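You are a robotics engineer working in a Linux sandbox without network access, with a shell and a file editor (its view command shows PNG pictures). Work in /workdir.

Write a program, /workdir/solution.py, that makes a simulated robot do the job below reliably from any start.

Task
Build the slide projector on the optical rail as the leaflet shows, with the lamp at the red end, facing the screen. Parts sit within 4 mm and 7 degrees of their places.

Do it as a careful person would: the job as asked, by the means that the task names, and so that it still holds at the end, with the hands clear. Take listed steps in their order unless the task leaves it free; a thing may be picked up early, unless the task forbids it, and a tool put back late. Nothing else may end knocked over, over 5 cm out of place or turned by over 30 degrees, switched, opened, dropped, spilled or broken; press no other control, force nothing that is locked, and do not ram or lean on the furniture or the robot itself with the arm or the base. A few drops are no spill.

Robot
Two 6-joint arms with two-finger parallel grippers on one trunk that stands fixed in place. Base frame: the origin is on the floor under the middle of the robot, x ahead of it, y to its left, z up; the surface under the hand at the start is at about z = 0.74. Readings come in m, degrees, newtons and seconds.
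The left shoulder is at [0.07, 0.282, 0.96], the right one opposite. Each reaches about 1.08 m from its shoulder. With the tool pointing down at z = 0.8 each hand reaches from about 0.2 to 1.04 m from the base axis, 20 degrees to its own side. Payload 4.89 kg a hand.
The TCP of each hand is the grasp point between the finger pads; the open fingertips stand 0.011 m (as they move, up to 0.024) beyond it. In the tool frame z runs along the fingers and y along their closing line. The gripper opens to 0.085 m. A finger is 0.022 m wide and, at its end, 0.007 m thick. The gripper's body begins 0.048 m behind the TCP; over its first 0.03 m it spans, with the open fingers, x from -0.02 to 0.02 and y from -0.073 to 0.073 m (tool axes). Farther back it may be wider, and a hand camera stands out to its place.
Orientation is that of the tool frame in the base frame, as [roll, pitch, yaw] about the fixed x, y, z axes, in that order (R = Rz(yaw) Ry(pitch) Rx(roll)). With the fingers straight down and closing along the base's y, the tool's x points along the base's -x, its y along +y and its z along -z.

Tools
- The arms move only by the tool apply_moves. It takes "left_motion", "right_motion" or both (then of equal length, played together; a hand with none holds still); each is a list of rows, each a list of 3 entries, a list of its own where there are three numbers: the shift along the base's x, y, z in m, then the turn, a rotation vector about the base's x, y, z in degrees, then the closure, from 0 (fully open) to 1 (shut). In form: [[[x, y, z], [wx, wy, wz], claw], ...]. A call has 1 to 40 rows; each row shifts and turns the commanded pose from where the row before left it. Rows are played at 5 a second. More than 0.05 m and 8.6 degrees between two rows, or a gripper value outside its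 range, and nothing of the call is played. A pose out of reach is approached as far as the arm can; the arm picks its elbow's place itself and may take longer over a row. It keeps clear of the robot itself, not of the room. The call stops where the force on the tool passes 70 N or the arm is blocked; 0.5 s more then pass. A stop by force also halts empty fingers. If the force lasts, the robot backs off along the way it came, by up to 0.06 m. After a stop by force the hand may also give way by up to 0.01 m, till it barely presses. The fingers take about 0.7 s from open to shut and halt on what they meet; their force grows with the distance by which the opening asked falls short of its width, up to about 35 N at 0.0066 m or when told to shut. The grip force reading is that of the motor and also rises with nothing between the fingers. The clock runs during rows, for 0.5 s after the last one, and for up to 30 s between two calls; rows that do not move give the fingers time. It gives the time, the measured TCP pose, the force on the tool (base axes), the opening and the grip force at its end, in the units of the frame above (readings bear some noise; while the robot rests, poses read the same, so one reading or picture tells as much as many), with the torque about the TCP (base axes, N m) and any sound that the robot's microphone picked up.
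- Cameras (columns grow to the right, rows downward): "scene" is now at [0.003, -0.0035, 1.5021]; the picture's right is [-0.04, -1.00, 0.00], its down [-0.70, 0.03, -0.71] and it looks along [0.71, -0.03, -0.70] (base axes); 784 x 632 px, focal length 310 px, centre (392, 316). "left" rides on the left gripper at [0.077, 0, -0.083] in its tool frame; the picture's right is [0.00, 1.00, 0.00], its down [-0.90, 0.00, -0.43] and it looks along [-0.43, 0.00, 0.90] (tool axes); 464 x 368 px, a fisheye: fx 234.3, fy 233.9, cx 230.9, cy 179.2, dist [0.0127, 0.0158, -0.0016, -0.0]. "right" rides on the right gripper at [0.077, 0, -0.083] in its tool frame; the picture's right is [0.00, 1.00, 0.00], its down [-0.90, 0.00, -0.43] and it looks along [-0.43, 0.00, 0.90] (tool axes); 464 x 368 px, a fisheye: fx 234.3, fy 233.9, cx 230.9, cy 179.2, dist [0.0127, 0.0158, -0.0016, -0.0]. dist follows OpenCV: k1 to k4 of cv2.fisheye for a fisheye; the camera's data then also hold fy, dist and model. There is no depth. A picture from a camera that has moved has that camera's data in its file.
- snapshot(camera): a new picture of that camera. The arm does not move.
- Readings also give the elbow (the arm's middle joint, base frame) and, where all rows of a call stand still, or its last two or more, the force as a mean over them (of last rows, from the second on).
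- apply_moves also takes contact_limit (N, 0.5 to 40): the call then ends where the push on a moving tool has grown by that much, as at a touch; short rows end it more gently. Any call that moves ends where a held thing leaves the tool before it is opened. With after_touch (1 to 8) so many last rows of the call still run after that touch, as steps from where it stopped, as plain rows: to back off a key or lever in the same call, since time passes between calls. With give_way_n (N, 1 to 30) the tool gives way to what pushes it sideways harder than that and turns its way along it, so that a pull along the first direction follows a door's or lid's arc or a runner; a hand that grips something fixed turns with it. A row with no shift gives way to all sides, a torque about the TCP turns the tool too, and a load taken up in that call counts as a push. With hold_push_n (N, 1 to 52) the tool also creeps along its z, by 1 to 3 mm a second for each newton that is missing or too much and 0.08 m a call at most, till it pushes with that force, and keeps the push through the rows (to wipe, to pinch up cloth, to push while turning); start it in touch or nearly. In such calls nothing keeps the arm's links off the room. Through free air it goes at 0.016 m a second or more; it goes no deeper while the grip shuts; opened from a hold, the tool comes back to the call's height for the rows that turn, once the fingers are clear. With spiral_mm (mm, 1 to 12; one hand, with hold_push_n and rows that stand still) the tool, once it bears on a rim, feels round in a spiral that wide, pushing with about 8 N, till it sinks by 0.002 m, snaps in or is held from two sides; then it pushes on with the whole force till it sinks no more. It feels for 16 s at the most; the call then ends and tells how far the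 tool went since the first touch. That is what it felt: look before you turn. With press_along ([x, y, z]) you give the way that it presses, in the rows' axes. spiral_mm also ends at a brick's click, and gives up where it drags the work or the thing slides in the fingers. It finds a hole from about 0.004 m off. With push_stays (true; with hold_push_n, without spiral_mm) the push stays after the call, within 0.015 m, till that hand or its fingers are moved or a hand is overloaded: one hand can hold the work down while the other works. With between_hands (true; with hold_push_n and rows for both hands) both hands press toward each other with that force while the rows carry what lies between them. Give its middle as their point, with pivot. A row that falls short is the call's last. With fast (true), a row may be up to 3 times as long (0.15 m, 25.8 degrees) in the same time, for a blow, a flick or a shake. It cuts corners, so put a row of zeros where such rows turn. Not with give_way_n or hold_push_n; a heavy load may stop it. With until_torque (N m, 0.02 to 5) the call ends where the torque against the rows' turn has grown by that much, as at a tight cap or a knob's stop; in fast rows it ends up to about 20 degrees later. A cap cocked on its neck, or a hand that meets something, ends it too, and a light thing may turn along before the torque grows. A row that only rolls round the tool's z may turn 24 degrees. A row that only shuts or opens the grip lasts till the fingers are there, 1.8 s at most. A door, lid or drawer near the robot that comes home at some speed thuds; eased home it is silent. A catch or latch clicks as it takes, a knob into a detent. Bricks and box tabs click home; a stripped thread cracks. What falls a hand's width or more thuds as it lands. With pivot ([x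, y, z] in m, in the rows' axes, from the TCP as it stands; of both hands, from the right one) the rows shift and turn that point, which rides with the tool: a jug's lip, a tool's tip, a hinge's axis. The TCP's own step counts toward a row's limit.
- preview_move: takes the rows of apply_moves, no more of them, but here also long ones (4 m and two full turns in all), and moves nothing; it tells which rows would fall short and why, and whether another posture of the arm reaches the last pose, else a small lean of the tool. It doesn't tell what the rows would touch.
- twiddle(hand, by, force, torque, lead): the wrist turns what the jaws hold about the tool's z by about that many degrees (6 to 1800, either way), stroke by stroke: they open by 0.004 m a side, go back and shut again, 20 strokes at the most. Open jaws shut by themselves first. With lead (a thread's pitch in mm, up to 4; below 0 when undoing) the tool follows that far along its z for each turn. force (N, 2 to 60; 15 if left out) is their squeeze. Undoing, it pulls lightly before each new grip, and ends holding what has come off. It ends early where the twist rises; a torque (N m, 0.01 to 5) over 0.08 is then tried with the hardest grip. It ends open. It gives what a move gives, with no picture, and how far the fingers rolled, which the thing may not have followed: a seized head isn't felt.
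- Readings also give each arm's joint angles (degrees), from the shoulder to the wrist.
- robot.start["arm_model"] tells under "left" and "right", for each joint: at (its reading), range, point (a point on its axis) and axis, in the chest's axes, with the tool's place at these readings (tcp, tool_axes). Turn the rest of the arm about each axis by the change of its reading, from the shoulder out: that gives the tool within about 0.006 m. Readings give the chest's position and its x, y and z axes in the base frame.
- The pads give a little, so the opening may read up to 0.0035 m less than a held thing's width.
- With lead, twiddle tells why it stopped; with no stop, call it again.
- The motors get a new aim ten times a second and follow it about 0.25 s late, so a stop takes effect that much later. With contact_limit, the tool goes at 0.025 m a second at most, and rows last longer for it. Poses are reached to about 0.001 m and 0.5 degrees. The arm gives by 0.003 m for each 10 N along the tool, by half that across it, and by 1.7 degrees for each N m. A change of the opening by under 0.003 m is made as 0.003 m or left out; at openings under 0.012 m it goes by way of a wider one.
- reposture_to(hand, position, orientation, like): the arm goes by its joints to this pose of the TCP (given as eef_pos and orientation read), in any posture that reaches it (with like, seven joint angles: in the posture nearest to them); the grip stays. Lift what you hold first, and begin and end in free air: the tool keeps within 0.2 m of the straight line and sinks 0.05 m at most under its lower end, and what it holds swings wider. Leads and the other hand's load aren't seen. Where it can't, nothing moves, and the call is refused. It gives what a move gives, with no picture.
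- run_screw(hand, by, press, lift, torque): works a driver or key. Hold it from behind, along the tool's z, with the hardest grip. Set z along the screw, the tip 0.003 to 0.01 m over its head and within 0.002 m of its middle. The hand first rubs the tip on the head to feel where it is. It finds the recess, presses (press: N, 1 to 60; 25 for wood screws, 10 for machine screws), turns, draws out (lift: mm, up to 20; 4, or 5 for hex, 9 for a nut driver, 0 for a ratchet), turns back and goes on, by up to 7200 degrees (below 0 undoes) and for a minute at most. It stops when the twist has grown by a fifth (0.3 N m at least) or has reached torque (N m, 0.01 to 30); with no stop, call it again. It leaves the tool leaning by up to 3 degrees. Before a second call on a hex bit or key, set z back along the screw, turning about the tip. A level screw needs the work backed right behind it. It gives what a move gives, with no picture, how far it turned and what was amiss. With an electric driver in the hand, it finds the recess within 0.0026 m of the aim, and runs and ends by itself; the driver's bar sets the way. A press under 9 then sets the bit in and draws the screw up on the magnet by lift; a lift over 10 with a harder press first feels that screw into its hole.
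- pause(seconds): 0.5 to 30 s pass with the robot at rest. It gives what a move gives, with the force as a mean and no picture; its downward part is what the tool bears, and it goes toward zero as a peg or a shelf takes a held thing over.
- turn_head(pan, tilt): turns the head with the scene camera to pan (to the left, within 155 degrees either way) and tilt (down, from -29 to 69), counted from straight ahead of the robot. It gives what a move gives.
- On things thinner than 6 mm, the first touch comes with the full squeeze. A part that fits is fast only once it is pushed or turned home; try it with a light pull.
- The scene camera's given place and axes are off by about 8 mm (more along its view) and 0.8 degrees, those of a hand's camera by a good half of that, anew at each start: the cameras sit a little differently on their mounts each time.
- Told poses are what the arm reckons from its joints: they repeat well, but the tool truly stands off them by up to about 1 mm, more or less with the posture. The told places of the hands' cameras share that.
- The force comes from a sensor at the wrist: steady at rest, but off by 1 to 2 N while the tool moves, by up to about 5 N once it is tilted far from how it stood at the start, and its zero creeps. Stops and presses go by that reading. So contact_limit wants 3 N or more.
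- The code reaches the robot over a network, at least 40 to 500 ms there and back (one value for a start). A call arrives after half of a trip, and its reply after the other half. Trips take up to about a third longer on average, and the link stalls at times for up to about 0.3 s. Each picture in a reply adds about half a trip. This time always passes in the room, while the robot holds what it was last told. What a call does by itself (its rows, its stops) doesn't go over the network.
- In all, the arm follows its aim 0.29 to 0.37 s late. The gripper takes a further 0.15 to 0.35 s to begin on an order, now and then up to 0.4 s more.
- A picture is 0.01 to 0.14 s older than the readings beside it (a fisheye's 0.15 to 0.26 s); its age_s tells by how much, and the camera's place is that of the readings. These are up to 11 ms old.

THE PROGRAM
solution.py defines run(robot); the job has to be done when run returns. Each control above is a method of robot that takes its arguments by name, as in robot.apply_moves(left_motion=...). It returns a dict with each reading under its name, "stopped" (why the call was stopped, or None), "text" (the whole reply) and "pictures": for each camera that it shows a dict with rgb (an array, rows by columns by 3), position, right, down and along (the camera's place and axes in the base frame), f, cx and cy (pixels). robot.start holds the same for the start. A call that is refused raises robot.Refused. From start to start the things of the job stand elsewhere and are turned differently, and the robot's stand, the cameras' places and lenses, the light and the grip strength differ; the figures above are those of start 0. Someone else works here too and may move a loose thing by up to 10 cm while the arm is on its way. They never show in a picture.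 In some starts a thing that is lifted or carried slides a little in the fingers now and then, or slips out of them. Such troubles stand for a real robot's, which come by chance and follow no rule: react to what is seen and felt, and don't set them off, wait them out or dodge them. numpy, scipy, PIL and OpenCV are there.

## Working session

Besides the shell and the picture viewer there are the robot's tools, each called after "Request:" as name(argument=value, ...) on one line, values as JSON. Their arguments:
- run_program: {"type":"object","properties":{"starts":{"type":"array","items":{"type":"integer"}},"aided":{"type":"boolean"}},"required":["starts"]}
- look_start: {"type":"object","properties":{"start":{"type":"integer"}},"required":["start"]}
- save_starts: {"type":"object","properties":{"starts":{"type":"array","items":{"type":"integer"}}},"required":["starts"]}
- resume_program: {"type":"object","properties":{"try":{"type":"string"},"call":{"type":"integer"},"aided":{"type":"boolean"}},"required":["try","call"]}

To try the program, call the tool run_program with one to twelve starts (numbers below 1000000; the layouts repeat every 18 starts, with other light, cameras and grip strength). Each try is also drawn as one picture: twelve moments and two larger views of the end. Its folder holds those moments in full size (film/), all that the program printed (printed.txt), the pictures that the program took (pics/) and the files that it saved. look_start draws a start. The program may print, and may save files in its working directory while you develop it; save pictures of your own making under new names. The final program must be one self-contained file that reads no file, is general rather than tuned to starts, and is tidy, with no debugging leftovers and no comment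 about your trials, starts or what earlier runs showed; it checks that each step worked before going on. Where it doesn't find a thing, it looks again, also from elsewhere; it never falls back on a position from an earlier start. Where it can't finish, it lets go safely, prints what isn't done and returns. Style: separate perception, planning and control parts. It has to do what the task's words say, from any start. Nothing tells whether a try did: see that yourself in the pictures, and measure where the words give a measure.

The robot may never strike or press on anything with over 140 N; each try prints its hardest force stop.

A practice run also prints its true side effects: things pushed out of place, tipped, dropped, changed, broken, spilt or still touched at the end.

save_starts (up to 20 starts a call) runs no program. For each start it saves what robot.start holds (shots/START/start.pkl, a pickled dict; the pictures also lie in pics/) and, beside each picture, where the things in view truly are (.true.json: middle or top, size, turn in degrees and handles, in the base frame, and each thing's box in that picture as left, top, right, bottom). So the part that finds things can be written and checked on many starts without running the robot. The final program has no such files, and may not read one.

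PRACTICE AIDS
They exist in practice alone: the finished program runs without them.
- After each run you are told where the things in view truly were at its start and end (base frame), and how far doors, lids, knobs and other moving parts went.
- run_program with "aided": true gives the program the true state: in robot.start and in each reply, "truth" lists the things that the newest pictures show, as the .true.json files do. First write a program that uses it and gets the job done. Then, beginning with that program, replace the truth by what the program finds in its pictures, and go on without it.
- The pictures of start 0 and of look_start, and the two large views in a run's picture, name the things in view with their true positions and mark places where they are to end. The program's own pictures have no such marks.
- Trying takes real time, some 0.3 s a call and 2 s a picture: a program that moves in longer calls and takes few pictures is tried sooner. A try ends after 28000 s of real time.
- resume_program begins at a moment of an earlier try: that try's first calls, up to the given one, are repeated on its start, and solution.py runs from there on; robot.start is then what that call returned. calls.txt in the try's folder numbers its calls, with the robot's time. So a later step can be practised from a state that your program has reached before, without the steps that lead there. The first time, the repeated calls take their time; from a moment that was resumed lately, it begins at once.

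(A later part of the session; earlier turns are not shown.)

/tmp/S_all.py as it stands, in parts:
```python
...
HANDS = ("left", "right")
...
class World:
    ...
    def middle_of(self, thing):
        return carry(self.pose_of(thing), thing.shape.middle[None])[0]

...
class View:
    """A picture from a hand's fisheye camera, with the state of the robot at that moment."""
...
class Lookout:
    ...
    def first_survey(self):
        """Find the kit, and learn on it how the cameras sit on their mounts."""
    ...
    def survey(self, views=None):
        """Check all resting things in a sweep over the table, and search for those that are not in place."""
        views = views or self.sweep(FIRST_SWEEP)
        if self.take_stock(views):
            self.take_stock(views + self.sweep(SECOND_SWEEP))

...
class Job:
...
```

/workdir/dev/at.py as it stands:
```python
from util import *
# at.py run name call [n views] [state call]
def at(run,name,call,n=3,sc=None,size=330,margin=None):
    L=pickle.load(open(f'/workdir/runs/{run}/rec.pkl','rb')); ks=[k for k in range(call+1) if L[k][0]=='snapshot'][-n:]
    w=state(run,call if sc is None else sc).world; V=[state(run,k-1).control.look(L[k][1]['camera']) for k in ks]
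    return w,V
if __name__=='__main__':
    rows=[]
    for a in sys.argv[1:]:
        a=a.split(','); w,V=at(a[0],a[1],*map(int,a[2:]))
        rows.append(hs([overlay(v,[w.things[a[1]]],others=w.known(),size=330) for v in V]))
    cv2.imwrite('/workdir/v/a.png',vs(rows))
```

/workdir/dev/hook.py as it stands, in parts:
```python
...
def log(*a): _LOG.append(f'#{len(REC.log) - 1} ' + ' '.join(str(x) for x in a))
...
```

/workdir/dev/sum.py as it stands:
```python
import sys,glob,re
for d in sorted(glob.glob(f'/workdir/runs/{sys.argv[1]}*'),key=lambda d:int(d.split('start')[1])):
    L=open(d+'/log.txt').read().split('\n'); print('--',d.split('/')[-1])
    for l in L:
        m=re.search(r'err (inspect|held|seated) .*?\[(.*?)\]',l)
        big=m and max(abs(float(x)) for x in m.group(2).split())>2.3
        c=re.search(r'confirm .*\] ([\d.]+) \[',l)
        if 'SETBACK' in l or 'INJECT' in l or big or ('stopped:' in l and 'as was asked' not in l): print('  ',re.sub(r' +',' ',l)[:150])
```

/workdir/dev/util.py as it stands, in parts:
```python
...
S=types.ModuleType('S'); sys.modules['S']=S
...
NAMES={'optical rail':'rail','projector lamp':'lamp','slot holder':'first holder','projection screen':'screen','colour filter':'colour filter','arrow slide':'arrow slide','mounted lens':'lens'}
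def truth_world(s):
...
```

Request:
run_program(starts=[0,4,5,6,7,10,14,15], aided=true)

```text
start 0: the program ran to its end; ended at 1320 s after 466 calls; force stops 0; side effects: none; picture: runs/014_start0/film.png
truly, at the start (base frame, m): optical rail middle [0.855, 0.003, 0.766], turned -8.0 degrees; projector lamp middle [0.973, 0.327, 0.771], turned -141.0 degrees; slot holder middle [0.763, 0.266, 0.793], turned -90.0 degrees; slot holder middle [0.894, 0.366, 0.793], turned -90.0 degrees; projection screen middle [0.764, 0.366, 0.807], turned -90.0 degrees; colour filter middle [0.769, -0.302, 0.776], turned -94.0 degrees; arrow slide middle [0.765, -0.367, 0.776], turned -94.0 degrees; mounted lens middle [0.774, -0.238, 0.776], turned -94.0 degrees; optics post tray middle [0.834, 0.316, 0.753], turned -90.0 degrees; optics mount tray middle [0.809, -0.305, 0.751], turned -94.0 degrees; black player clock key middle [0.605, 0.71, 0.786], slid to -0.0 (shut 0.0, open 0.003); clock reset key middle [0.55, 0.71, 0.783], slid to -0.0 (shut 0.0, open 0.003)
truly, at the end (base frame, m): optical rail middle [0.855, 0.003, 0.766], turned -8.0 degrees; projector lamp middle [0.733, 0.02, 0.815], turned -8.0 degrees; slot holder middle [0.9, -0.003, 0.812], turned 172.0 degrees; slot holder middle [0.821, 0.008, 0.812], turned 172.0 degrees; projection screen middle [0.989, -0.015, 0.826], turned 173.0 degrees; colour filter middle [0.752, 0.017, 0.851], turned -8.0 degrees; arrow slide middle [0.82, 0.008, 0.851], turned -8.0 degrees; mounted lens middle [0.899, -0.003, 0.851], turned -8.0 degrees; empty can middle [0.41, -0.71, 0.957], turned 180.0 degrees; empty can middle [0.495, -0.71, 0.957], turned 180.0 degrees; white player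 clock key middle [0.495, 0.71, 0.786], slid to -0.0 (shut 0.0, open 0.003)
truly, parts that move: black player clock key slides from 0 (shut) to 3 (open) mm: -0 at the start, -0 to -0 on the way, -0 at the end; clock reset key slides from 0 (shut) to 3 (open) mm: -0 at the start, -0 to -0 on the way, -0 at the end; white player clock key slides from 0 (shut) to 3 (open) mm: -0 at the start, -0 to -0 on the way, -0 at the end
Setback: the lamp slipped out of the fingers
Setback: the screen slipped out of the fingers
Setback: the arrow slide slipped out of the fingers
Setback: the lens slipped out of the fingers
The projector is built.
calls 463 pics 162 cpu 65 time 1319.4

start 4: the program ran to its end; ended at 1348 s after 493 calls; force stops 0; side effects: none; picture: runs/014_start4/film.png
truly, at the start (base frame, m): optical rail middle [0.834, 0.125, 0.766], turned -159.0 degrees; projector lamp middle [0.879, 0.368, 0.796], turned -92.0 degrees; slot holder middle [0.749, 0.374, 0.793], turned -92.0 degrees; slot holder middle [0.882, 0.47, 0.793], turned -92.0 degrees; projection screen middle [0.752, 0.474, 0.807], turned -92.0 degrees; colour filter middle [0.777, -0.304, 0.776], turned -85.0 degrees; arrow slide middle [0.783, -0.369, 0.776], turned -85.0 degrees; mounted lens middle [0.772, -0.24, 0.776], turned -85.0 degrees; optics post tray middle [0.821, 0.422, 0.753], turned -92.0 degrees; optics mount tray middle [0.817, -0.301, 0.751], turned -85.0 degrees; black player clock key middle [0.605, 0.81, 0.786], slid to -0.0 (shut 0.0, open 0.003); clock reset key middle [0.55, 0.81, 0.783], slid to -0.0 (shut 0.0, open 0.003); empty can middle [0.495, -0.61, 0.957], turned 180.0 degrees; white player clock key middle [0.495, 0.81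, 0.786], slid to -0.0 (shut 0.0, open 0.003)
truly, at the end (base frame, m): optical rail middle [0.834, 0.125, 0.766], turned -159.0 degrees; projector lamp middle [0.949, 0.169, 0.815], turned -159.0 degrees; slot holder middle [0.793, 0.108, 0.812], turned -159.0 degrees; slot holder middle [0.867, 0.137, 0.812], turned -158.0 degrees; projection screen middle [0.708, 0.076, 0.826], turned -159.0 degrees; colour filter middle [0.931, 0.162, 0.851], turned 21.0 degrees; arrow slide middle [0.867, 0.138, 0.851], turned 22.0 degrees; mounted lens middle [0.793, 0.108, 0.851], turned 21.0 degrees; empty can middle [0.41, -0.61, 0.957], turned 180.0 degrees; empty can middle [0.495, -0.61, 0.957], turned 180.0 degrees
truly, parts that move: black player clock key slides from 0 (shut) to 3 (open) mm: -0 at the start, -0 to -0 on the way, -0 at the end; clock reset key slides from 0 (shut) to 3 (open) mm: -0 at the start, -0 to -0 on the way, -0 at the end; white player clock key slides from 0 (shut) to 3 (open) mm: -0 at the start, -0 to -0 on the way, -0 at the end; sandwich press switch turns from -7 (shut) to 7 (open) degrees: -7 at the start, -7 to -7 on the way, -7 at the end
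Setback: the lamp slipped out of the fingers
Setback: the lamp slipped out of the fingers
Setback: the screen slipped out of the fingers
Setback: the lens slipped out of the fingers
Setback: the last check found a part out of its seat
The projector is built.
calls 490 pics 175 cpu 58 time 1348.0

start 5: the program ran to its end; ended at 1139 s after 413 calls; force stops 0; side effects: none; picture: runs/014_start5/film.png
truly, at the start (base frame, m): optical rail middle [0.789, -0.046, 0.766], turned -170.0 degrees; projector lamp middle [0.848, 0.262, 0.796], turned -88.0 degrees; slot holder middle [0.718, 0.26, 0.793], turned -88.0 degrees; slot holder middle [0.846, 0.364, 0.793], turned -88.0 degrees; projection screen middle [0.716, 0.36, 0.807], turned -88.0 degrees; colour filter middle [0.748, -0.276, 0.776], turned -93.0 degrees; arrow slide middle [0.745, -0.341, 0.776], turned -93.0 degrees; mounted lens middle [0.751, -0.211, 0.776], turned -93.0 degrees; optics post tray middle [0.787, 0.312, 0.753], turned -88.0 degrees; optics mount tray middle [0.788, -0.278, 0.751], turned -93.0 degrees
truly, at the end (base frame, m): optical rail middle [0.789, -0.046, 0.766], turned -170.0 degrees; projector lamp middle [0.91, -0.024, 0.815], turned -170.0 degrees; slot holder middle [0.823, -0.039, 0.812], turned 10.0 degrees; slot holder middle [0.744, -0.053, 0.812], turned -170.0 degrees; projection screen middle [0.656, -0.069, 0.826], turned 10.0 degrees; colour filter middle [0.891, -0.028, 0.851], turned 11.0 degrees; arrow slide middle [0.823, -0.039, 0.851], turned -170.0 degrees; mounted lens middle [0.745, -0.053, 0.851], turned 10.0 degrees; empty can middle [0.445, -0.66, 0.957], turned 180.0 degrees; empty can middle [0.36, -0.66,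 0.957], turned 180.0 degrees
truly, parts that move: sandwich press switch turns from -7 (shut) to 7 (open) degrees: -7 at the start, -7 to -7 on the way, -7 at the end; black player clock key slides from 0 (shut) to 3 (open) mm: -0 at the start, -0 to -0 on the way, -0 at the end
Setback: the screen slipped out of the fingers
Setback: the screen slipped out of the fingers
Setback: the arrow slide slipped out of the fingers
The projector is built.
calls 412 pics 142 cpu 49 time 1139.0

start 6: the program ran to its end; ended at 2076 s after 673 calls; force stops 0; side effects: none; picture: runs/014_start6/film.png
truly, at the start (base frame, m): optical rail middle [0.788, -0.021, 0.766], turned -14.0 degrees; projector lamp middle [0.846, 0.2, 0.796], turned -91.0 degrees; slot holder middle [0.716, 0.204, 0.793], turned -91.0 degrees; slot holder middle [0.848, 0.302, 0.793], turned -91.0 degrees; projection screen middle [0.718, 0.304, 0.807], turned -91.0 degrees; colour filter middle [0.731, -0.469, 0.776], turned -83.0 degrees; arrow slide middle [0.739, -0.533, 0.776], turned -83.0 degrees; mounted lens middle [0.722, -0.404, 0.776], turned -83.0 degrees; white player clock key middle [0.445, 0.66, 0.786], slid to -0.0 (shut 0.0, open 0.003); clock reset key middle [0.5, 0.66, 0.783], slid to -0.0 (shut 0.0, open 0.003); black player clock key middle [0.555, 0.66, 0.786], slid to -0.0 (shut 0.0, open 0.003); chess clock middle [0.5, 0.66, 0.752], turned 180.0 degrees
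truly, at the end (base frame, m): optical rail middle [0.788, -0.021, 0.766], turned -14.0 degrees; projector lamp middle [0.669, 0.009, 0.815], turned -14.0 degrees; slot holder middle [0.755, -0.012, 0.812], turned 165.0 degrees; slot holder middle [0.832, -0.032, 0.812], turned 166.0 degrees; projection screen middle [0.919, -0.055, 0.826], turned 166.0 degrees; colour filter middle [0.688, 0.004, 0.851], turned 166.0 degrees; arrow slide middle [0.755, -0.012, 0.851], turned -16.0 degrees; mounted lens middle [0.832, -0.032, 0.851], turned -14.0 degrees; empty can middle [0.445, -0.76, 0.957], turned 180.0 degrees; empty can middle [0.36, -0.76, 0.957], turned 180.0 degrees; black player clock key middle [0.555, 0.66, 0.786], slid to -0.0 (shut 0.0, open 0.003); chess clock middle [0.5, 0.66, 0.752], turned 180.0 degrees
truly, parts that move: white player clock key slides from 0 (shut) to 3 (open) mm: -0 at the start, -0 to -0 on the way, -0 at the end; clock reset key slides from 0 (shut) to 3 (open) mm: -0 at the start, -0 to -0 on the way, -0 at the end; black player clock key slides from 0 (shut) to 3 (open) mm: -0 at the start, -0 to -0 on the way, -0 at the end
Setback: the first holder slipped out of the fingers
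Setback: the screen slipped out of the fingers
Setback: the screen slipped out of the fingers
Setback: the screen lay where no grip leads it to its seat
Setback: the screen is not where it seemed to be
Setback: the colour filter slipped out of the fingers
Setback: the colour filter slipped out of the fingers
Setback: the arrow slide slipped out of the fingers
Setback: the arrow slide slipped out of the fingers
The projector is built.
calls 670 pics 233 cpu 98 time 2075.9

start 7: the program ran to its end; ended at 1189 s after 369 calls; force stops 0; side effects: none; picture: runs/014_start7/film.png
truly, at the start (base frame, m): optical rail middle [0.9, -0.05, 0.766], turned -46.0 degrees; projector lamp middle [0.929, 0.256, 0.796], turned -93.0 degrees; slot holder middle [0.8, 0.265, 0.793], turned -93.0 degrees; slot holder middle [0.935, 0.357, 0.793], turned -93.0 degrees; projection screen middle [0.806, 0.365, 0.807], turned -93.0 degrees; colour filter middle [0.843, -0.359, 0.776], turned -90.0 degrees; arrow slide middle [0.843, -0.424, 0.776], turned -90.0 degrees; mounted lens middle [0.844, -0.294, 0.776], turned -90.0 degrees; optics post tray middle [0.873, 0.311, 0.753], turned -93.0 degrees
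truly, at the end (base frame, m): optical rail middle [0.9, -0.05, 0.766], turned -46.0 degrees; projector lamp middle [0.814, 0.039, 0.815], turned -48.0 degrees; slot holder middle [0.931, -0.083, 0.812], turned 134.0 degrees; slot holder middle [0.875, -0.025, 0.812], turned 134.0 degrees; projection screen middle [0.993, -0.148, 0.826], turned 135.0 degrees; colour filter middle [0.828, 0.024, 0.851], turned -48.0 degrees; arrow slide middle [0.875, -0.025, 0.851], turned -46.0 degrees; mounted lens middle [0.931, -0.083, 0.851], turned -46.0 degrees; empty can middle [0.46, -0.71, 0.957], turned 180.0 degrees; empty can middle [0.545, -0.71, 0.957], turned 180.0 degrees; white player clock key middle [0.545, 0.71, 0.786], slid to -0.0 (shut 0.0, open 0.003)
truly, parts that move: white player clock key slides from 0 (shut) to 3 (open) mm: -0 at the start, -0 to -0 on the way, -0 at the end; black player clock key slides from 0 (shut) to 3 (open) mm: -0 at the start, -0 to -0 on the way, -0 at the end; clock reset key slides from 0 (shut) to 3 (open) mm: -0 at the start, -0 to -0 on the way, -0 at the end
Setback: the second holder slipped out of the fingers
Setback: the lens is not where it seemed to be
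The projector is built.
calls 366 pics 130 cpu 41 time 1188.7

start 10: the program ran to its end; ended at 1072 s after 341 calls; force stops 0; side effects: none; picture: runs/014_start10/film.png
truly, at the start (base frame, m): optical rail middle [0.854, 0.062, 0.766], turned -23.0 degrees; projector lamp middle [0.926, 0.305, 0.775], turned -62.0 degrees; slot holder middle [0.761, 0.345, 0.793], turned -90.0 degrees; slot holder middle [0.891, 0.445, 0.793], turned -90.0 degrees; projection screen middle [0.761, 0.445, 0.807], turned -90.0 degrees; colour filter middle [0.769, -0.24, 0.776], turned -91.0 degrees; arrow slide middle [0.768, -0.305, 0.776], turned -91.0 degrees; mounted lens middle [0.77, -0.175, 0.776], turned -91.0 degrees; optics mount tray middle [0.809, -0.24, 0.751], turned -91.0 degrees; optics post tray middle [0.831, 0.395, 0.753], turned -90.0 degrees
truly, at the end (base frame, m): optical rail middle [0.854, 0.062, 0.766], turned -23.0 degrees; projector lamp middle [0.74, 0.109, 0.815], turned -26.0 degrees; slot holder middle [0.896, 0.045, 0.812], turned 157.0 degrees; slot holder middle [0.821, 0.076, 0.812], turned 158.0 degrees; projection screen middle [0.979, 0.01, 0.826], turned 157.0 degrees; colour filter middle [0.758, 0.1, 0.851], turned -27.0 degrees; arrow slide middle [0.821, 0.076, 0.851], turned -22.0 degrees; mounted lens middle [0.896, 0.044, 0.851], turned -23.0 degrees; empty can middle [0.41, -0.61, 0.957], turned 180.0 degrees; empty can middle [0.495, -0.61, 0.957], turned 180.0 degrees
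truly, parts that move: sandwich press switch turns from -7 (shut) to 7 (open) degrees: -7 at the start, -7 to -7 on the way, -7 at the end; black player clock key slides from 0 (shut) to 3 (open) mm: -0 at the start, -0 to -0 on the way, -0 at the end; clock reset key slides from 0 (shut) to 3 (open) mm: -0 at the start, -0 to -0 on the way, -0 at the end
Setback: the colour filter slipped out of the fingers
Setback: the arrow slide slipped out of the fingers
The projector is built.
calls 338 pics 122 cpu 43 time 1071.6

start 14: the program ran to its end; ended at 1337 s after 474 calls; force stops 0; side effects: none; picture: runs/014_start14/film.png
truly, at the start (base frame, m): optical rail middle [0.786, 0.066, 0.766], turned -21.0 degrees; projector lamp middle [0.85, 0.321, 0.796], turned -89.0 degrees; slot holder middle [0.72, 0.321, 0.793], turned -89.0 degrees; slot holder middle [0.848, 0.423, 0.793], turned -89.0 degrees; projection screen middle [0.718, 0.421, 0.807], turned -89.0 degrees; colour filter middle [0.735, -0.244, 0.776], turned -89.0 degrees; arrow slide middle [0.736, -0.309, 0.776], turned -89.0 degrees; mounted lens middle [0.734, -0.179, 0.776], turned -89.0 degrees; optics post tray middle [0.789, 0.372, 0.753], turned -89.0 degrees; optics mount tray middle [0.775, -0.244, 0.751], turned -89.0 degrees
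truly, at the end (base frame, m): optical rail middle [0.786, 0.066, 0.766], turned -21.0 degrees; projector lamp middle [0.671, 0.11, 0.815], turned -21.0 degrees; slot holder middle [0.829, 0.05, 0.812], turned 159.0 degrees; slot holder middle [0.754, 0.079, 0.812], turned 159.0 degrees; projection screen middle [0.912, 0.018, 0.826], turned 159.0 degrees; colour filter middle [0.69, 0.103, 0.851], turned -21.0 degrees; arrow slide middle [0.754, 0.079, 0.851], turned -21.0 degrees; mounted lens middle [0.829, 0.05, 0.851], turned -21.0 degrees; empty can middle [0.445, -0.61, 0.957], turned 180.0 degrees; empty can middle [0.36, -0.61, 0.957], turned 180.0 degrees
truly, parts that move: sandwich press switch turns from -7 (shut) to 7 (open) degrees: -7 at the start, -7 to -7 on the way, -7 at the end; black player clock key slides from 0 (shut) to 3 (open) mm: -0 at the start, -0 to -0 on the way, -0 at the end
Setback: the second holder is no longer where it was
Setback: the first holder is not seen well in the fingers
Setback: the first holder had to be put down
Setback: the second holder slipped out of the fingers
Setback: the screen slipped out of the fingers
Setback: the colour filter slipped out of the fingers
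The projector is built.
calls 471 pics 167 cpu 62 time 1336.5

start 15: the program ran to its end; ended at 1615 s after 570 calls; force stops 0; side effects: none; picture: runs/014_start15/film.png
truly, at the start (base frame, m): optical rail middle [0.801, 0.08, 0.766], turned -3.0 degrees; projector lamp middle [0.841, 0.352, 0.796], turned -94.0 degrees; slot holder middle [0.711, 0.363, 0.793], turned -94.0 degrees; slot holder middle [0.848, 0.454, 0.793], turned -94.0 degrees; projection screen middle [0.718, 0.463, 0.807], turned -94.0 degrees; colour filter middle [0.744, -0.23, 0.776], turned -91.0 degrees; arrow slide middle [0.743, -0.295, 0.776], turned -91.0 degrees; mounted lens middle [0.745, -0.165, 0.776], turned -91.0 degrees; optics mount tray middle [0.784, -0.231, 0.751], turned -91.0 degrees; optics post tray middle [0.785, 0.408, 0.753], turned -94.0 degrees
truly, at the end (base frame, m): optical rail middle [0.801, 0.08, 0.766], turned -3.0 degrees; projector lamp middle [0.68, 0.086, 0.815], turned -3.0 degrees; slot holder middle [0.847, 0.077, 0.812], turned 177.0 degrees; slot holder middle [0.767, 0.081, 0.812], turned 177.0 degrees; projection screen middle [0.936, 0.072, 0.826], turned 176.0 degrees; colour filter middle [0.7, 0.085, 0.85], turned 177.0 degrees; arrow slide middle [0.766, 0.081, 0.851], turned -3.0 degrees; mounted lens middle [0.846, 0.078, 0.851], turned 177.0 degrees; empty can middle [0.445, -0.61, 0.957], turned 180.0 degrees; empty can middle [0.36, -0.61, 0.957], turned 180.0 degrees
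truly, parts that move: sandwich press switch turns from -7 (shut) to 7 (open) degrees: -7 at the start, -7 to -7 on the way, -7 at the end; black player clock key slides from 0 (shut) to 3 (open) mm: -0 at the start, -0 to -0 on the way, -0 at the end; clock reset key slides from 0 (shut) to 3 (open) mm: -0 at the start, -0 to -0 on the way, -0 at the end; white player clock key slides from 0 (shut) to 3 (open) mm: -0 at the start, -0 to -0 on the way, -0 at the end
Setback: the first holder slipped out of the fingers
Setback: the second holder slipped out of the fingers
Setback: the colour filter slipped out of the fingers
Setback: the lens slipped out of the fingers
Setback: the lens is not where it seemed to be
Setback: the lens is not where it seemed to be
Setback: the lens is not where it seemed to be
The projector is built.
calls 567 pics 203 cpu 77 time 1615.0
```

```bash
cd /workdir; ls runs/014_start14; python3 dev/sum.py 014 | grep -v "held thing left"
```

```text
calls.txt
film
film.png
log.txt
pics
printed.txt
rec.pkl
solution.py
states.pkl
-- 014_start0
   #55 INJECT lamp [0.9622, 0.3287, 0.8386] 0.0
   #56 apply_moves stopped: []
   #56 SETBACK the lamp slipped out of the fingers
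   #199 INJECT screen [0.8767, 0.2489, 0.8959] 0.0
   #200 apply_moves stopped: []
   #200 SETBACK the screen slipped out of the fingers
   #310 INJECT arrow slide [0.8229, -0.0133, 0.9658] 0.0
   #311 apply_moves stopped: []
   #311 SETBACK the arrow slide slipped out of the fingers
   #396 INJECT lens [0.7656, -0.2359, 0.8387] 0.0
   #397 apply_moves stopped: []
   #397 SETBACK the lens slipped out of the fingers
-- 014_start4
   #55 SETBACK the lamp slipped out of the fingers
   #94 INJECT lamp [0.8597, -0.0626, 0.8891] 0.0
   #95 apply_moves stopped: []
   #95 SETBACK the lamp slipped out of the fingers
   #236 INJECT screen [0.7521, 0.4749, 0.8926] 0.0
   #237 apply_moves stopped: []
   #237 SETBACK the screen slipped out of the fingers
   #343 INJECT arrow slide [0.8644, 0.1365, 0.8962] 0.0502
   #344 apply_moves stopped: []
   #366 INJECT lens [0.7832, 0.1189, 1.009] 0.0
   #367 apply_moves stopped: []
   #367 SETBACK the lens slipped out of the fingers
   #450 SETBACK the last check found a part out of its seat
-- 014_start5
   #140 SETBACK the screen slipped out of the fingers
   #175 INJECT screen [0.6857, -0.0047, 0.9736] 0.0
   #176 apply_moves stopped: []
   #176 SETBACK the screen slipped out of the fingers
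   #302 INJECT arrow slide [0.7852, -0.2033, 0.9133] 0.0
   #303 apply_moves stopped: []
   #303 SETBACK the arrow slide slipped out of the fingers
-- 014_start6
   #80 INJECT first holder [0.7351, 0.0768, 0.956] 0.0
   #81 apply_moves stopped: []
   #81 SETBACK the first holder slipped out of the fingers
   #195 INJECT screen [0.9101, -0.0512, 0.9623] 0.0
   #196 apply_moves stopped: []
   #196 SETBACK the screen slipped out of the fingers
   #238 SETBACK the screen slipped out of the fingers
   #276 SETBACK the screen lay where no grip leads it to its seat
   #306 SETBACK the screen is not where it seemed to be
   #385 INJECT colour filter [0.7266, -0.0966, 0.9454] 0.0
   #386 apply_moves stopped: []
   #386 SETBACK the colour filter slipped out of the fingers
   #430 SETBACK the colour filter slipped out of the fingers
   #516 SETBACK the arrow slide slipped out of the fingers
   #558 INJECT arrow slide [0.8161, -0.1985, 0.9015] 0.0
   #559 apply_moves stopped: []
   #559 SETBACK the arrow slide slipped out of the fingers
-- 014_start7
   #50 INJECT lamp [0.9262, 0.2626, 0.8596] 0.04
   #51 apply_moves stopped: []
   #79 INJECT first holder [0.9343, 0.3512, 0.8465] 0.0601
   #80 apply_moves stopped: []
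   #113 INJECT second holder [0.9235, -0.0746, 0.9027] 0.0
   #114 apply_moves stopped: []
   #114 SETBACK the second holder slipped out of the fingers
   #223 INJECT screen [0.9604, -0.1796, 0.8611] 0.0039
   #224 apply_moves stopped: []
   #303 SETBACK the lens is not where it seemed to be
-- 014_start10
   #123 INJECT second holder [0.8819, 0.0495, 0.8467] 0.0599
   #124 apply_moves stopped: []
   #144 INJECT screen [0.7618, 0.4458, 0.8674] 0.0799
   #145 apply_moves stopped: []
   #175 INJECT colour filter [0.7616, 0.0873, 0.9838] 0.0
   #176 apply_moves stopped: []
   #176 SETBACK the colour filter slipped out of the fingers
   #244 INJECT arrow slide [0.7681, -0.3034, 0.84] 0.0
   #245 apply_moves stopped: []
   #245 SETBACK the arrow slide slipped out of the fingers
-- 014_start14
   #79 INJECT first holder [0.8481, 0.4096, 0.8592] 0.0112
   #80 apply_moves stopped: []
   #82 SETBACK the second holder is no longer where it was
   #97 SETBACK the first holder is not seen well in the fingers
   #114 SETBACK the first holder had to be put down
   #183 INJECT second holder [0.7678, 0.2279, 0.9499] 0.0
   #184 apply_moves stopped: []
   #184 SETBACK the second holder slipped out of the fingers
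   #266 INJECT screen [0.8999, 0.0233, 0.9544] 0.0
   #267 apply_moves stopped: []
   #267 SETBACK the screen slipped out of the fingers
   #348 INJECT colour filter [0.7355, -0.245, 0.8422] 0.0
   #349 apply_moves stopped: []
   #349 SETBACK the colour filter slipped out of the fingers
-- 014_start15
   #80 INJECT first holder [0.774, 0.1265, 0.9205] 0.0
   #81 apply_moves stopped: []
   #81 SETBACK the first holder slipped out of the fingers
   #161 INJECT second holder [0.8152, 0.1273, 0.9567] 0.0
   #162 apply_moves stopped: []
   #162 SETBACK the second holder slipped out of the fingers
   #276 INJECT colour filter [0.7077, 0.0637, 0.9485] 0.0
   #277 apply_moves stopped: []
   #277 SETBACK the colour filter slipped out of the fingers
   #394 INJECT lens [0.8188, -0.0173, 0.9374] 0.0
   #395 apply_moves stopped: []
   #395 SETBACK the lens slipped out of the fingers
   #425 SETBACK the lens is not where it seemed to be
   #454 SETBACK the lens is not where it seemed to be
   #483 SETBACK the lens is not where it seemed to be
   #553 err seated lens [1. 1.2 3.2] yaw -3.2 177.0 tilt 1.0 0
```

```bash
cd /workdir; f(){ awk -v a=$2 -v b=$3 '{n=substr($1,2)+0} /^#/ && n>=a && n<=b' runs/$1/log.txt | sed 's/  */ /g' | cut -c1-150 | grep -v -E "$4"; echo; }; f 014_start4 445 452 xxx; f 014_start6 274 320 "confirm (rail|lamp|first|second|colour|arrow|lens|tray|leaf)"; f 014_start7 300 330 "confirm (rail|lamp|first|second|colour|arrow|screen|tray|leaf)"; f 014_start15 396 560 "confirm (rail|lamp|first|second|colour|arrow|screen|tray|leaf)"
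```

```text
#450 final lamp [0.7 0.4] [374. 352.]
#450 final first holder [0.7 0.6] [358. 327.]
#450 final second holder [0.7 0.4] [334. 295.]
#450 final screen [0.4 0.2] [481. 462.]
#450 final colour filter [2.6 7. ] [231. 134.]
#450 final arrow slide [0.2 0.7] [206. 192.]
#450 final lens [0.3 0.9] [193. 167.]
#450 SETBACK the last check found a part out of its seat

#274 apply_moves stopped: ["stopped in row 22 (right hand): the force on the tool changed by as much as was asked; the commanded pose now lies on the 
#276 SETBACK the screen lay where no grip leads it to its seat
#300 confirm screen [1271. 405.] 0.32 [12.3 4.3]
#300 confirm screen [1120. 323.] 0.29 [3.9 7.9]
#300 search screen 0.9187105816398038
#300 err search screen [ 0.6 -1.6 0.1] yaw -16.3 4.0 tilt 94.1 93
#300 ===== screen
#306 confirm screen [532. 45.] 0.08 [5.3 3.5]
#306 search screen 0.8125
#306 err search screen [-100.6 347.4 63.1] yaw -89.2 5.0 tilt 94.2 93
#306 SETBACK the screen is not where it seemed to be

#303 confirm lens [264. 125.] 0.46 [5.6 2. ]
#303 search lens 0.7142857142857143
#303 err search lens [-18.1 949. 34.8] yaw -158.4 -90.0 tilt 89.3 6
#303 SETBACK the lens is not where it seemed to be
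#326 confirm lens [132. 2.] 0.01 [6.7 4.5]
#326 confirm lens [332. 139.] 0.41 [11. 7.]
#326 search lens 0.973404255319149
#326 err search lens [-0.9 1.4 -0.5] yaw 89.5 -90.0 tilt 3.6 6
#326 ===== lens
#330 confirm lens [113. 106.] 0.86 [2.1 1.9]
#330 err inspect lens [-0.4 0.7 0.5] yaw 89.5 -90.0 tilt 5.5 6
#330 grip right 0.004 [ 0. -0.342 -0.9397] [0. 0.0046 0.0678] 0.5509451347800771

#419 confirm lens [467. 169.] 0.35 [6.3 3.2]
#419 search lens 0.7105263157894737
#419 err search lens [-121.5 750.6 15.9] yaw 55.4 177.0 tilt 79.3 90
#419 ===== lens
#425 confirm lens [264. 13.] 0.05 [ 4.5 10.9]
#425 search lens 0.6140350877192983
#425 err search lens [-57. 653.3 133.8] yaw -7.1 177.0 tilt 102.8 90
#425 SETBACK the lens is not where it seemed to be
#448 confirm lens [137. 72.] 0.49 [4.4 1.8]
#448 ===== lens
#454 confirm lens [264. 3.] 0.01 [2.9 1.6]
#454 search lens 0.7407407407407407
#454 err search lens [461.6 405.9 104.9] yaw -140.2 177.0 tilt 107.6 90
#454 SETBACK the lens is not where it seemed to be
#477 confirm lens [527. 115.] 0.21 [7.1 1.7]
#477 confirm lens [360. 119.] 0.32 [6.3 4.9]
#477 search lens 0.7303370786516854
#477 err search lens [-126.9 755.7 13.8] yaw 114.9 177.0 tilt 100.9 90
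#477 ===== lens
#483 confirm lens [264. 117.] 0.43 [17.1 21.9]
#483 search lens 0.6666666666666666
#483 err search lens [-88.4 533.4 38.4] yaw -6.6 177.0 tilt 112.5 90
#483 SETBACK the lens is not where it seemed to be
#506 confirm lens [348. 18.] 0.05 [4.9 4.2]
#506 confirm lens [351. 111.] 0.31 [8. 2.]
#506 search lens 0.9184466019417475
#506 err search lens [ 0.4 0.2 -0.1] yaw 19.8 177.0 tilt 89.3 90
#506 ===== lens
#512 confirm lens [255. 205.] 0.77 [1.1 0.6]
#512 search lens 0.769811320754717
#512 err search lens [ 0.4 -0.5 0.4] yaw 84.3 177.0 tilt 90.0 90
#512 err inspect lens [ 0.4 -0.5 0.4] yaw 84.3 177.0 tilt 90.0 90
#512 grip right 0.062 [0.9848 0.1736 0. ] [-0.0169 -0.015 0.031 ] 2.346098912113544
#518 confirm lens [88. 57.] 0.58 [0.4 0.2]
#521 apply_moves stopped: ["stopped in row 7 (right hand): the force on the tool changed by as much as was asked; the commanded pose now lies on the r
#521 touched -0.0039052311355874947 [0.1, 0.3, 1.6]
#523 grasp right 0.062 0.0621 [-0.1, -0.2, 3.4] 22.9
#524 grip left 0.004 [ 0. -0.342 -0.9397] [0. 0.023 0.072] 0.8321257860127926
#528 held lens {'lens': [[55, 47], [64, 45]]} [ 0.5 -0.5 0.6 -0.3 -0.3 0.2]
#528 err held lens [ 0.8 -0.7 0.2] yaw 65.8 -114.0 tilt 33.6 34
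#531 confirm lens [54. 47.] 0.73 [0.2 0.2]
#534 grasp left 0.004 0.0039 [-0.4, 1.3, -0.8] 19.3
#544 held lens {'lens': [[38, 29], [67, 64]], 'second holder': [[95, 94], [123, 109]]} [-1.4 -0.1 0.4 0.1 -0.2 -0. ]
#544 err held lens [ 0.3 0.3 -0.2] yaw -3.7 176.0 tilt 1.2 1
#544 err held second holder [-0.2 0.6 0.2] yaw -3.3 177.0 tilt 0.1 0
#547 held lens {'lens': [[38, 35], [66, 66]], 'second holder': [[96, 96], [115, 101]]} [-0.1 -0.2 0.1 -0.1 0. 0.1]
#547 err held lens [ 0. 0.6 -0.2] yaw -3.2 177.0 tilt 0.2 0
#547 err held second holder [-0.2 0.7 0.4] yaw -3.4 177.0 tilt 0.2 0
#549 apply_moves stopped: ["stopped in row 27 (left hand): the force on the tool changed by as much as was asked; the commanded pose now lies on the r
#549 insert True [-0.3471 0.5948 0.0836 0.1647 0.4664 -0.2567] [-0.1, 0.3, 0.6]
#553 confirm lens [107. 71.] 0.61 [2.7 0.8]
#553 seated (np.float64(0.0030540268516023703), np.float64(0.8148027842939068))
#553 err seated lens [1. 1.2 3.2] yaw -3.2 177.0 tilt 1.0 0
#556 ===== None
```

```bash
cd /workdir; python3 dev/at.py "014_start7,lens,303,2,299" "014_start6,screen,306,3,301" "014_start15,lens,512,3,507" "014_start15,lens,425,3,420"
```

```text
(no output)
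```

View /workdir/v/a.png

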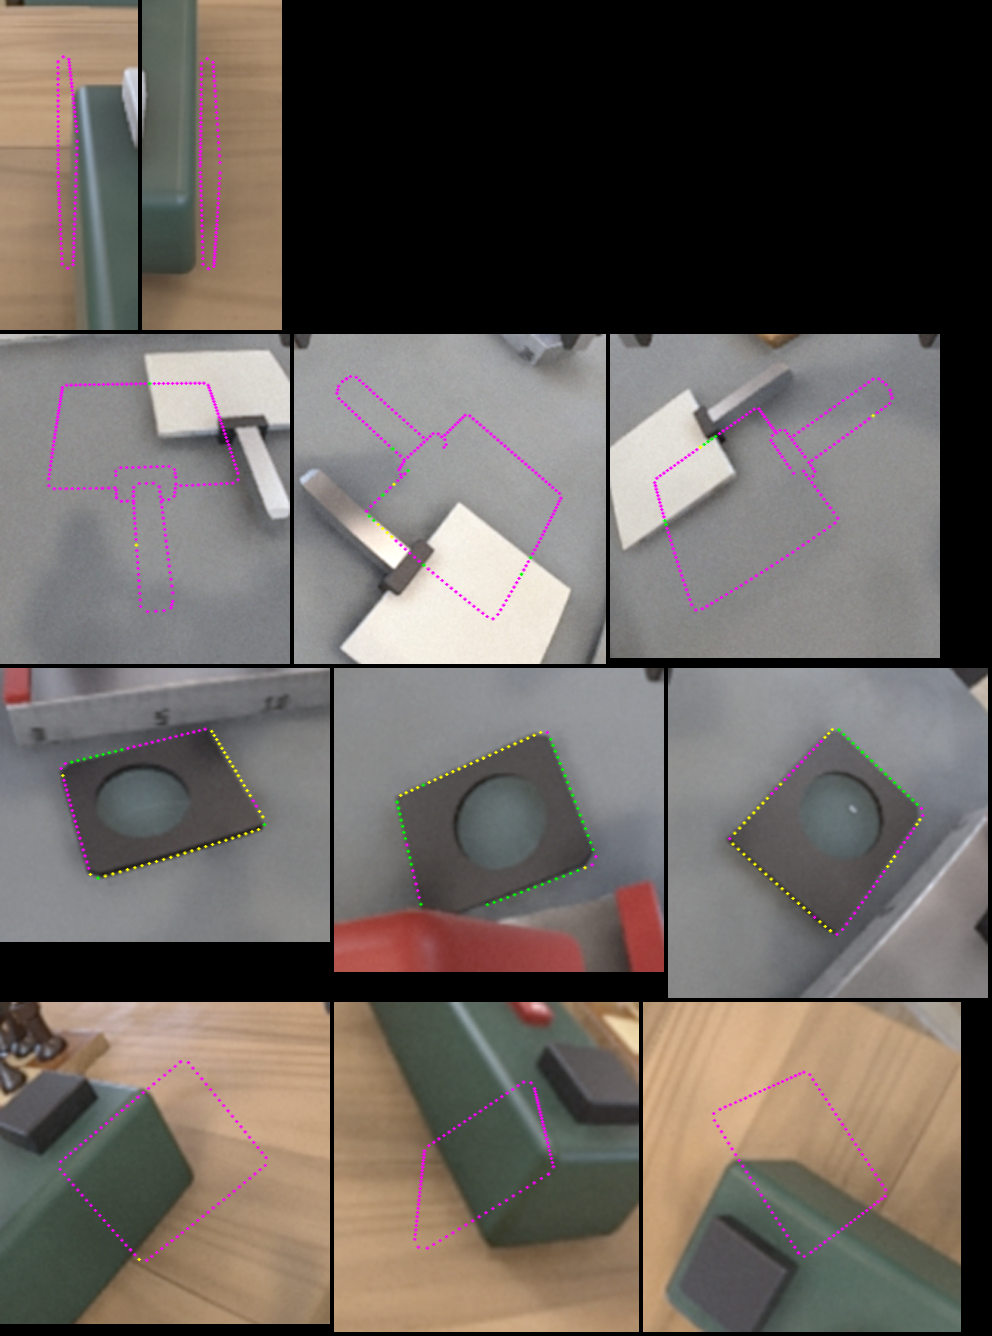

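```bash
cd /workdir; grep -n "lens" runs/014_start7/log.txt | sed 's/  */ /g' | cut -c1-150 | head -20; cat dev/search_test.py
```

```text
9:#26 confirm lens [154. 72.] 0.44 [6.9 1.5]
18:#39 err first lens [-300.9 964.9 -14.5] yaw -88.5 -90.0 tilt 0.9 0
77:#138 confirm lens [264. 174.] 0.64 [1.8 1.9]
174:#297 ===== lens
175:#303 confirm lens [264. 125.] 0.46 [5.6 2. ]
176:#303 search lens 0.7142857142857143
177:#303 err search lens [-18.1 949. 34.8] yaw -158.4 -90.0 tilt 89.3 6
178:#303 SETBACK the lens is not where it seemed to be
187:#326 confirm lens [132. 2.] 0.01 [6.7 4.5]
190:#326 confirm lens [332. 139.] 0.41 [11. 7.]
191:#326 search lens 0.973404255319149
192:#326 err search lens [-0.9 1.4 -0.5] yaw 89.5 -90.0 tilt 3.6 6
193:#326 ===== lens
194:#330 confirm lens [113. 106.] 0.86 [2.1 1.9]
195:#330 err inspect lens [-0.4 0.7 0.5] yaw 89.5 -90.0 tilt 5.5 6
197:#333 confirm lens [73. 57.] 0.69 [0.3 0.6]
200:#343 held lens {'lens': [[67, 66], [46, 34]], 'second holder': [[131, 119], [97, 96]]} [ 0.8 -0.2 -0.4 0.1 -0.2 -0.2]
201:#343 err held lens [0.3 0.7 0.6] yaw 133.8 -46.0 tilt 0.2 0
204:#346 held lens {'lens': [[67, 67], [46, 38]], 'second holder': [[130, 119], [95, 94]]} [-0.2 0.1 0.3 -0. 0.1 0.1]
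205:#346 err held lens [0.2 0.2 0.6] yaw 133.8 -46.0 tilt 0.6 1
from util import *
import collections,os
runs=[r for r in sorted(os.listdir('runs')) if r[:3] in('007','008')][int(sys.argv[1])::2]
for run in runs:
    w,V=load_views(run); tw,st=truth_world(int(run.split('start')[1])); t0=time.time()
    out=[];found=[]
    leaf=Thing('leaflet',LEAFLET); cm={}
    for t in [leaf,*w.things.values()]:
        G=guesses_on_table(t,V,found,True); cm[t]=colour_match(t,G,V)[0]; cm[t]=best_fit(t,G,trust((.01,.01,.002),(1,1,10)),V,found+stands_of(found)); out.append(str(np.argmin([apart(g,t.pose)[0] for g in G])))
        if cm[t]>.5: found.append(t)
    sup=fit({t:trust((.01,.01,.002),(1,1,10)) for t in found},V,stands_of(found),(8,8,6,4,3,2,2),calibrate=True)
    for t in cm:
        sh=share_found(sup[t]) if t in sup else 0
        out.append(f'{t.name[:4]} {cm[t]:.2f} {sh:.2f}')
        if sh<.7:
            o=[u for u in found if u is not t]; o+=stands_of(o)
            G=[g for up in (True,False) for g in guesses_on_table(t,V,o,up)]
            out.append('>%.2f'%best_fit(t,G,trust(.01,15),V,o))
        if t.name!='leaflet': out.append('(%.0f)'%min(np.linalg.norm(tw.middle_of(u)-w.middle_of(t))*1000 for u in tw.things.values() if u.shape is t.shape))
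    print(run,' '.join(out),f'{time.time()-t0:.0f}s',flush=True)
```

```bash
cd /workdir; cat > dev/mkbench.py <<'E'
from util import *
import os,re
os.makedirs('/tmp/bench',exist_ok=True)
for d in sorted(glob.glob('/workdir/runs/01[1-9]_*')+glob.glob('/workdir/runs/0[2-9]?_*')):
    run=d.split('/')[-1]
    if glob.glob(f'/tmp/bench/{run}_*') or not os.path.exists(d+'/states.pkl'): continue
    L=pickle.load(open(d+'/rec.pkl','rb')); ST=pickle.load(open(d+'/states.pkl','rb'))
    if 'truth' not in L[0][2]: continue
    starts=[0]+[int(l.split()[0][1:]) for l in open(d+'/log.txt') if 'SETBACK' in l and 'slipped' in l]
    for s in starts:
        ks=[k for k in range(s+1,len(L)) if L[k][0]=='snapshot'][:10]
        if [L[k][1]['camera'] for k in ks]!=['left']*5+['right']*5: print('skip',run,s); continue
        st={k:v for k,v in L[0][2].items() if k!='pictures'}
        pickle.dump(dict(start=st,state=ST[ks[-1]-1],shots=[(L[k][1]['camera'],L[k][2],ST[k-1]) for k in ks]),open(f'/tmp/bench/{run}_{s:04d}.pkl','wb'))
E
python3 dev/mkbench.py; ls /tmp/bench | wc -l; ls /tmp/bench | grep -c _0000
cat > dev/bench.py <<'E'
from util import *
INV={v:k for k,v in NAMES.items()}; INV['second holder']='slot holder'
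def load(f):
    B=pickle.load(open(f,'rb')); rob=types.SimpleNamespace(start=B['start']); j=Job(rob); w=j.world; d=B['state']
    for n,(p,h,wd) in d['things'].items(): t=w.things[n]; t.pose,t.hand,t.width=p,h,wd
    first=f.endswith('_0000.pkl')
    if not first:
        for t,p in zip(w.trays,d.get('trays') or [t.pose for t in truth_world(int(f.split('start')[1].split('_')[0])%18)[0].trays]): t.pose=p
        w.bench=d['bench']
        for h in HANDS: j.control.cameras[h].mount,g=d['cams'][h]; j.control.cameras[h].greys=list(np.reshape(g,(-1,3)))
    V=[];T={}
    for h,r,s in B['shots']:
        w.tools=s['tools']; w.openings=s['open']; V.append(View(j.control.cameras[h],r['pictures'][h],w))
        for t in r['truth']: T[t['name'],*np.round(t['centre'],2)]=t
    return j,V,list(T.values()),first
def err(w,t,T):
    c=[u['centre'] for u in T if u['name']==INV[t.name]]
    if t.pose is None: return -1 if c else 0
    return min([np.linalg.norm(w.middle_of(t)-x)*1000 for x in c],default=999)
class Done(BaseException): pass
if __name__=='__main__':
    for f in sorted(glob.glob(f'/tmp/bench/{sys.argv[2]}.pkl'))[int(sys.argv[1])::2]:
        j,V,T,first=load(f); w=j.world; t0=time.time(); n=[0]; lg=[]
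        S.log=lambda *a: lg.append(f'{a[1][:6]} {a[2]:.2f}') if a[0]=='search' else None
        def sweep(st):
            n[0]+=1
            if n[0]>1: raise Done
            return V
        def circle(*a): raise Done
        j.lookout.sweep=sweep; j.lookout.circle=circle
        try: j.lookout.first_survey() if first else j.lookout.survey()
        except Done: pass
        except Setback as e: lg.append(str(e))
        bad={t.name:round(e) for t in w.things.values() if t.name!='leaflet' and not t.hand and not 0<=(e:=err(w,t,T))<7}
        print(f[11:-4],f'{time.time()-t0:.0f}s','2nd' if n[0]>1 else '',*lg,('BAD',bad) if bad else '',flush=True)
E
cat > dev/b.sh <<'E'
cd /workdir; export OMP_NUM_THREADS=1 OPENBLAS_NUM_THREADS=1
python3 dev/bench.py 0 "$1" > /tmp/b0.txt 2>&1 & python3 dev/bench.py 1 "$1" > /tmp/b1.txt 2>&1; wait; sort /tmp/b0.txt /tmp/b1.txt
E
timeout 570 sh dev/b.sh '*'
```

```text
84
30
011_start1_0000 19s  lamp 0.85 
011_start1_0171 3s  colour 0.95 
011_start1_0207 4s  colour 0.95 
011_start2_0000 13s  
011_start3_0000 13s  
011_start9_0000 13s  
012_start20_0000 12s  
012_start22_0000 13s  
012_start23_0000 13s  
012_start24_0000 13s  
012_start24_0200 4s  arrow  0.91 
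012_start25_0000 13s  
012_start26_0000 18s  lamp 0.85 
012_start28_0000 18s  lamp 0.90 
012_start30_0000 18s  lamp 0.91 
012_start31_0000 19s  lamp 0.91 
012_start35_0000 18s  lamp 0.87 
012_start35_0057 8s  lamp 0.89 
012_start35_0095 8s  lamp 0.90 
012_start35_0314 3s  screen 0.93 
013_start0_0000 19s  lamp 0.94 
013_start0_0056 8s  lamp 0.94 
013_start11_0000 13s  
013_start11_0052 6s 2nd lamp 0.40 ('BAD', {'lamp': -1})
013_start12_0000 18s  lamp 0.89 
013_start12_0071 8s  lamp 0.89 
013_start12_0280 3s  arrow  0.91 
013_start14_0000 13s  
013_start14_0081 5s  first  0.91 
013_start14_0195 6s  screen 0.93 
013_start14_0279 4s  colour 0.96 
013_start14_0431 4s  colour 0.98 
013_start15_0000 12s  
013_start15_0184 4s  colour 0.90 
013_start15_0295 2s  
013_start16_0000 13s  
013_start16_0052 8s  lamp 0.88 
013_start16_0207 3s  screen 0.94 
013_start16_0274 4s  colour 0.88 
013_start17_0000 18s  lamp 0.88 
013_start17_0055 7s  lamp 0.90 
013_start17_0196 6s  screen 0.91 
013_start17_0279 3s  colour 0.92 
013_start17_0348 5s  arrow  0.94 
013_start8_0000 17s  lamp 0.86 
013_start8_0055 7s  lamp 0.94 
013_start8_0137 3s  first  0.97 
013_start8_0236 6s  screen 0.90 
014_start0_0000 18s  lamp 0.94 
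014_start0_0056 7s  lamp 0.95 
014_start0_0200 6s  screen 0.93 
014_start0_0311 4s  arrow  0.97 
014_start0_0397 3s  lens 0.95 
014_start10_0000 17s  lamp 0.87 
014_start10_0176 4s  colour 0.88 
014_start10_0245 3s  arrow  0.91 
014_start14_0000 12s  
014_start14_0184 5s  second 0.89 
014_start14_0267 6s  screen 0.92 
014_start14_0349 3s  colour 0.88 
014_start15_0000 12s  
014_start15_0081 5s  first  0.85 
014_start15_0162 5s  second 0.87 
014_start15_0277 4s  colour 0.97 
014_start15_0395 4s  lens 0.71 ('BAD', {'lens': 762})
014_start4_0000 13s  
014_start4_0055 6s  lamp 0.87 
014_start4_0095 7s  lamp 0.91 
014_start4_0237 3s  screen 0.96 
014_start4_0367 4s  lens 0.98 
014_start5_0000 12s  
014_start5_0140 3s  screen 0.94 
014_start5_0176 5s  screen 0.84 
014_start5_0303 4s  arrow  0.94 
014_start6_0000 12s  
014_start6_0081 5s  first  0.90 
014_start6_0196 5s  screen 0.90 
014_start6_0238 5s 2nd screen 0.56 ('BAD', {'screen': -1})
014_start6_0386 4s  colour 0.98 
014_start6_0430 4s  colour 0.97 
014_start6_0516 4s  arrow  0.96 
014_start6_0559 4s  arrow  0.97 
014_start7_0000 12s  ('BAD', {'lens': 990})
014_start7_0114 5s  second 0.95 ('BAD', {'lens': 1012})
```

```bash
cd /workdir; cat > /tmp/c.py <<'E'
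import glob,re,collections
for d in sorted(glob.glob('runs/01[234]_*')):
    by=collections.defaultdict(list)
    for l in open(d+'/log.txt'):
        m=re.match(r'#(\d+) confirm (.*?) \[\s*([\d.]+)\s+([\d.]+)\] ([\d.]+)',l)
        if m: by[m[1]].append((m[2],int(float(m[3])),float(m[5])))
    o=[f'#{k}:{n[:6]},{e},{s}' for k,v in by.items() if len(v)>5 for n,e,s in v if .35<s<.78 and n not in('leaflet','tray')]
    print(d[5:],*o, 'leaf',min([s for v in by.values() for n,e,s in v if n=='leaflet'],default=0),'tray',min([s for v in by.values() for n,e,s in v if n=='tray'],default=0))
E
python3 /tmp/c.py
```

```text
012_start20 #26:colour,620,0.76 #26:arrow ,504,0.75 #26:lens,721,0.76 leaf 0.96 tray 0
012_start22 #26:colour,440,0.76 #26:arrow ,424,0.73 #26:lens,597,0.74 leaf 0.97 tray 0
012_start23 #26:colour,472,0.76 #26:arrow ,453,0.76 #26:lens,663,0.75 leaf 0.94 tray 0
012_start24 #26:lens,468,0.74 #224:arrow ,355,0.36 leaf 0.92 tray 0
012_start25 #26:colour,449,0.73 #26:arrow ,442,0.7 #26:lens,567,0.74 leaf 0.94 tray 0
012_start26 #26:colour,461,0.7 #26:arrow ,435,0.74 #26:lens,525,0.74 leaf 0.93 tray 0
012_start28 #26:lens,693,0.75 leaf 0.96 tray 0
012_start30 #26:colour,679,0.75 #26:arrow ,625,0.74 #26:lens,704,0.76 #279:arrow ,534,0.48 #279:arrow ,389,0.55 leaf 0.96 tray 0
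012_start31 #26:colour,470,0.75 #26:arrow ,363,0.75 leaf 0.96 tray 0
012_start35 #26:colour,523,0.73 #26:arrow ,443,0.73 #26:lens,726,0.76 #165:screen,134,0.76 leaf 0.92 tray 0
013_start0 #330:screen,1132,0.4 #417:screen,143,0.55 leaf 0.91 tray 0
013_start11 leaf 0.92 tray 0
013_start12 #304:arrow ,308,0.36 leaf 0.87 tray 0
013_start14 #415:colour,252,0.37 leaf 0.97 tray 0
013_start15 #320:colour,264,0.74 leaf 0.95 tray 0
013_start16 #298:colour,694,0.4 leaf 0.92 tray 0
013_start17 leaf 0.96 tray 0
013_start8 leaf 0.95 tray 0
014_start0 #224:screen,1142,0.39 #421:lens,282,0.36 leaf 0.93 tray 0.9
014_start10 leaf 0.94 tray 0.91
014_start14 #94:screen,507,0.4 #109:screen,35,0.56 #138:screen,119,0.36 leaf 0.94 tray 0.85
014_start15 #419:colour,270,0.77 #448:colour,279,0.77 #448:lens,137,0.49 leaf 0.95 tray 0.89
014_start4 leaf 0.92 tray 0.84
014_start5 leaf 0.94 tray 0.92
014_start6 #454:colour,251,0.39 leaf 0.94 tray 0.94
014_start7 #26:lens,154,0.44 #138:lens,264,0.64 #326:lens,332,0.41 leaf 0.94 tray 0.87
```

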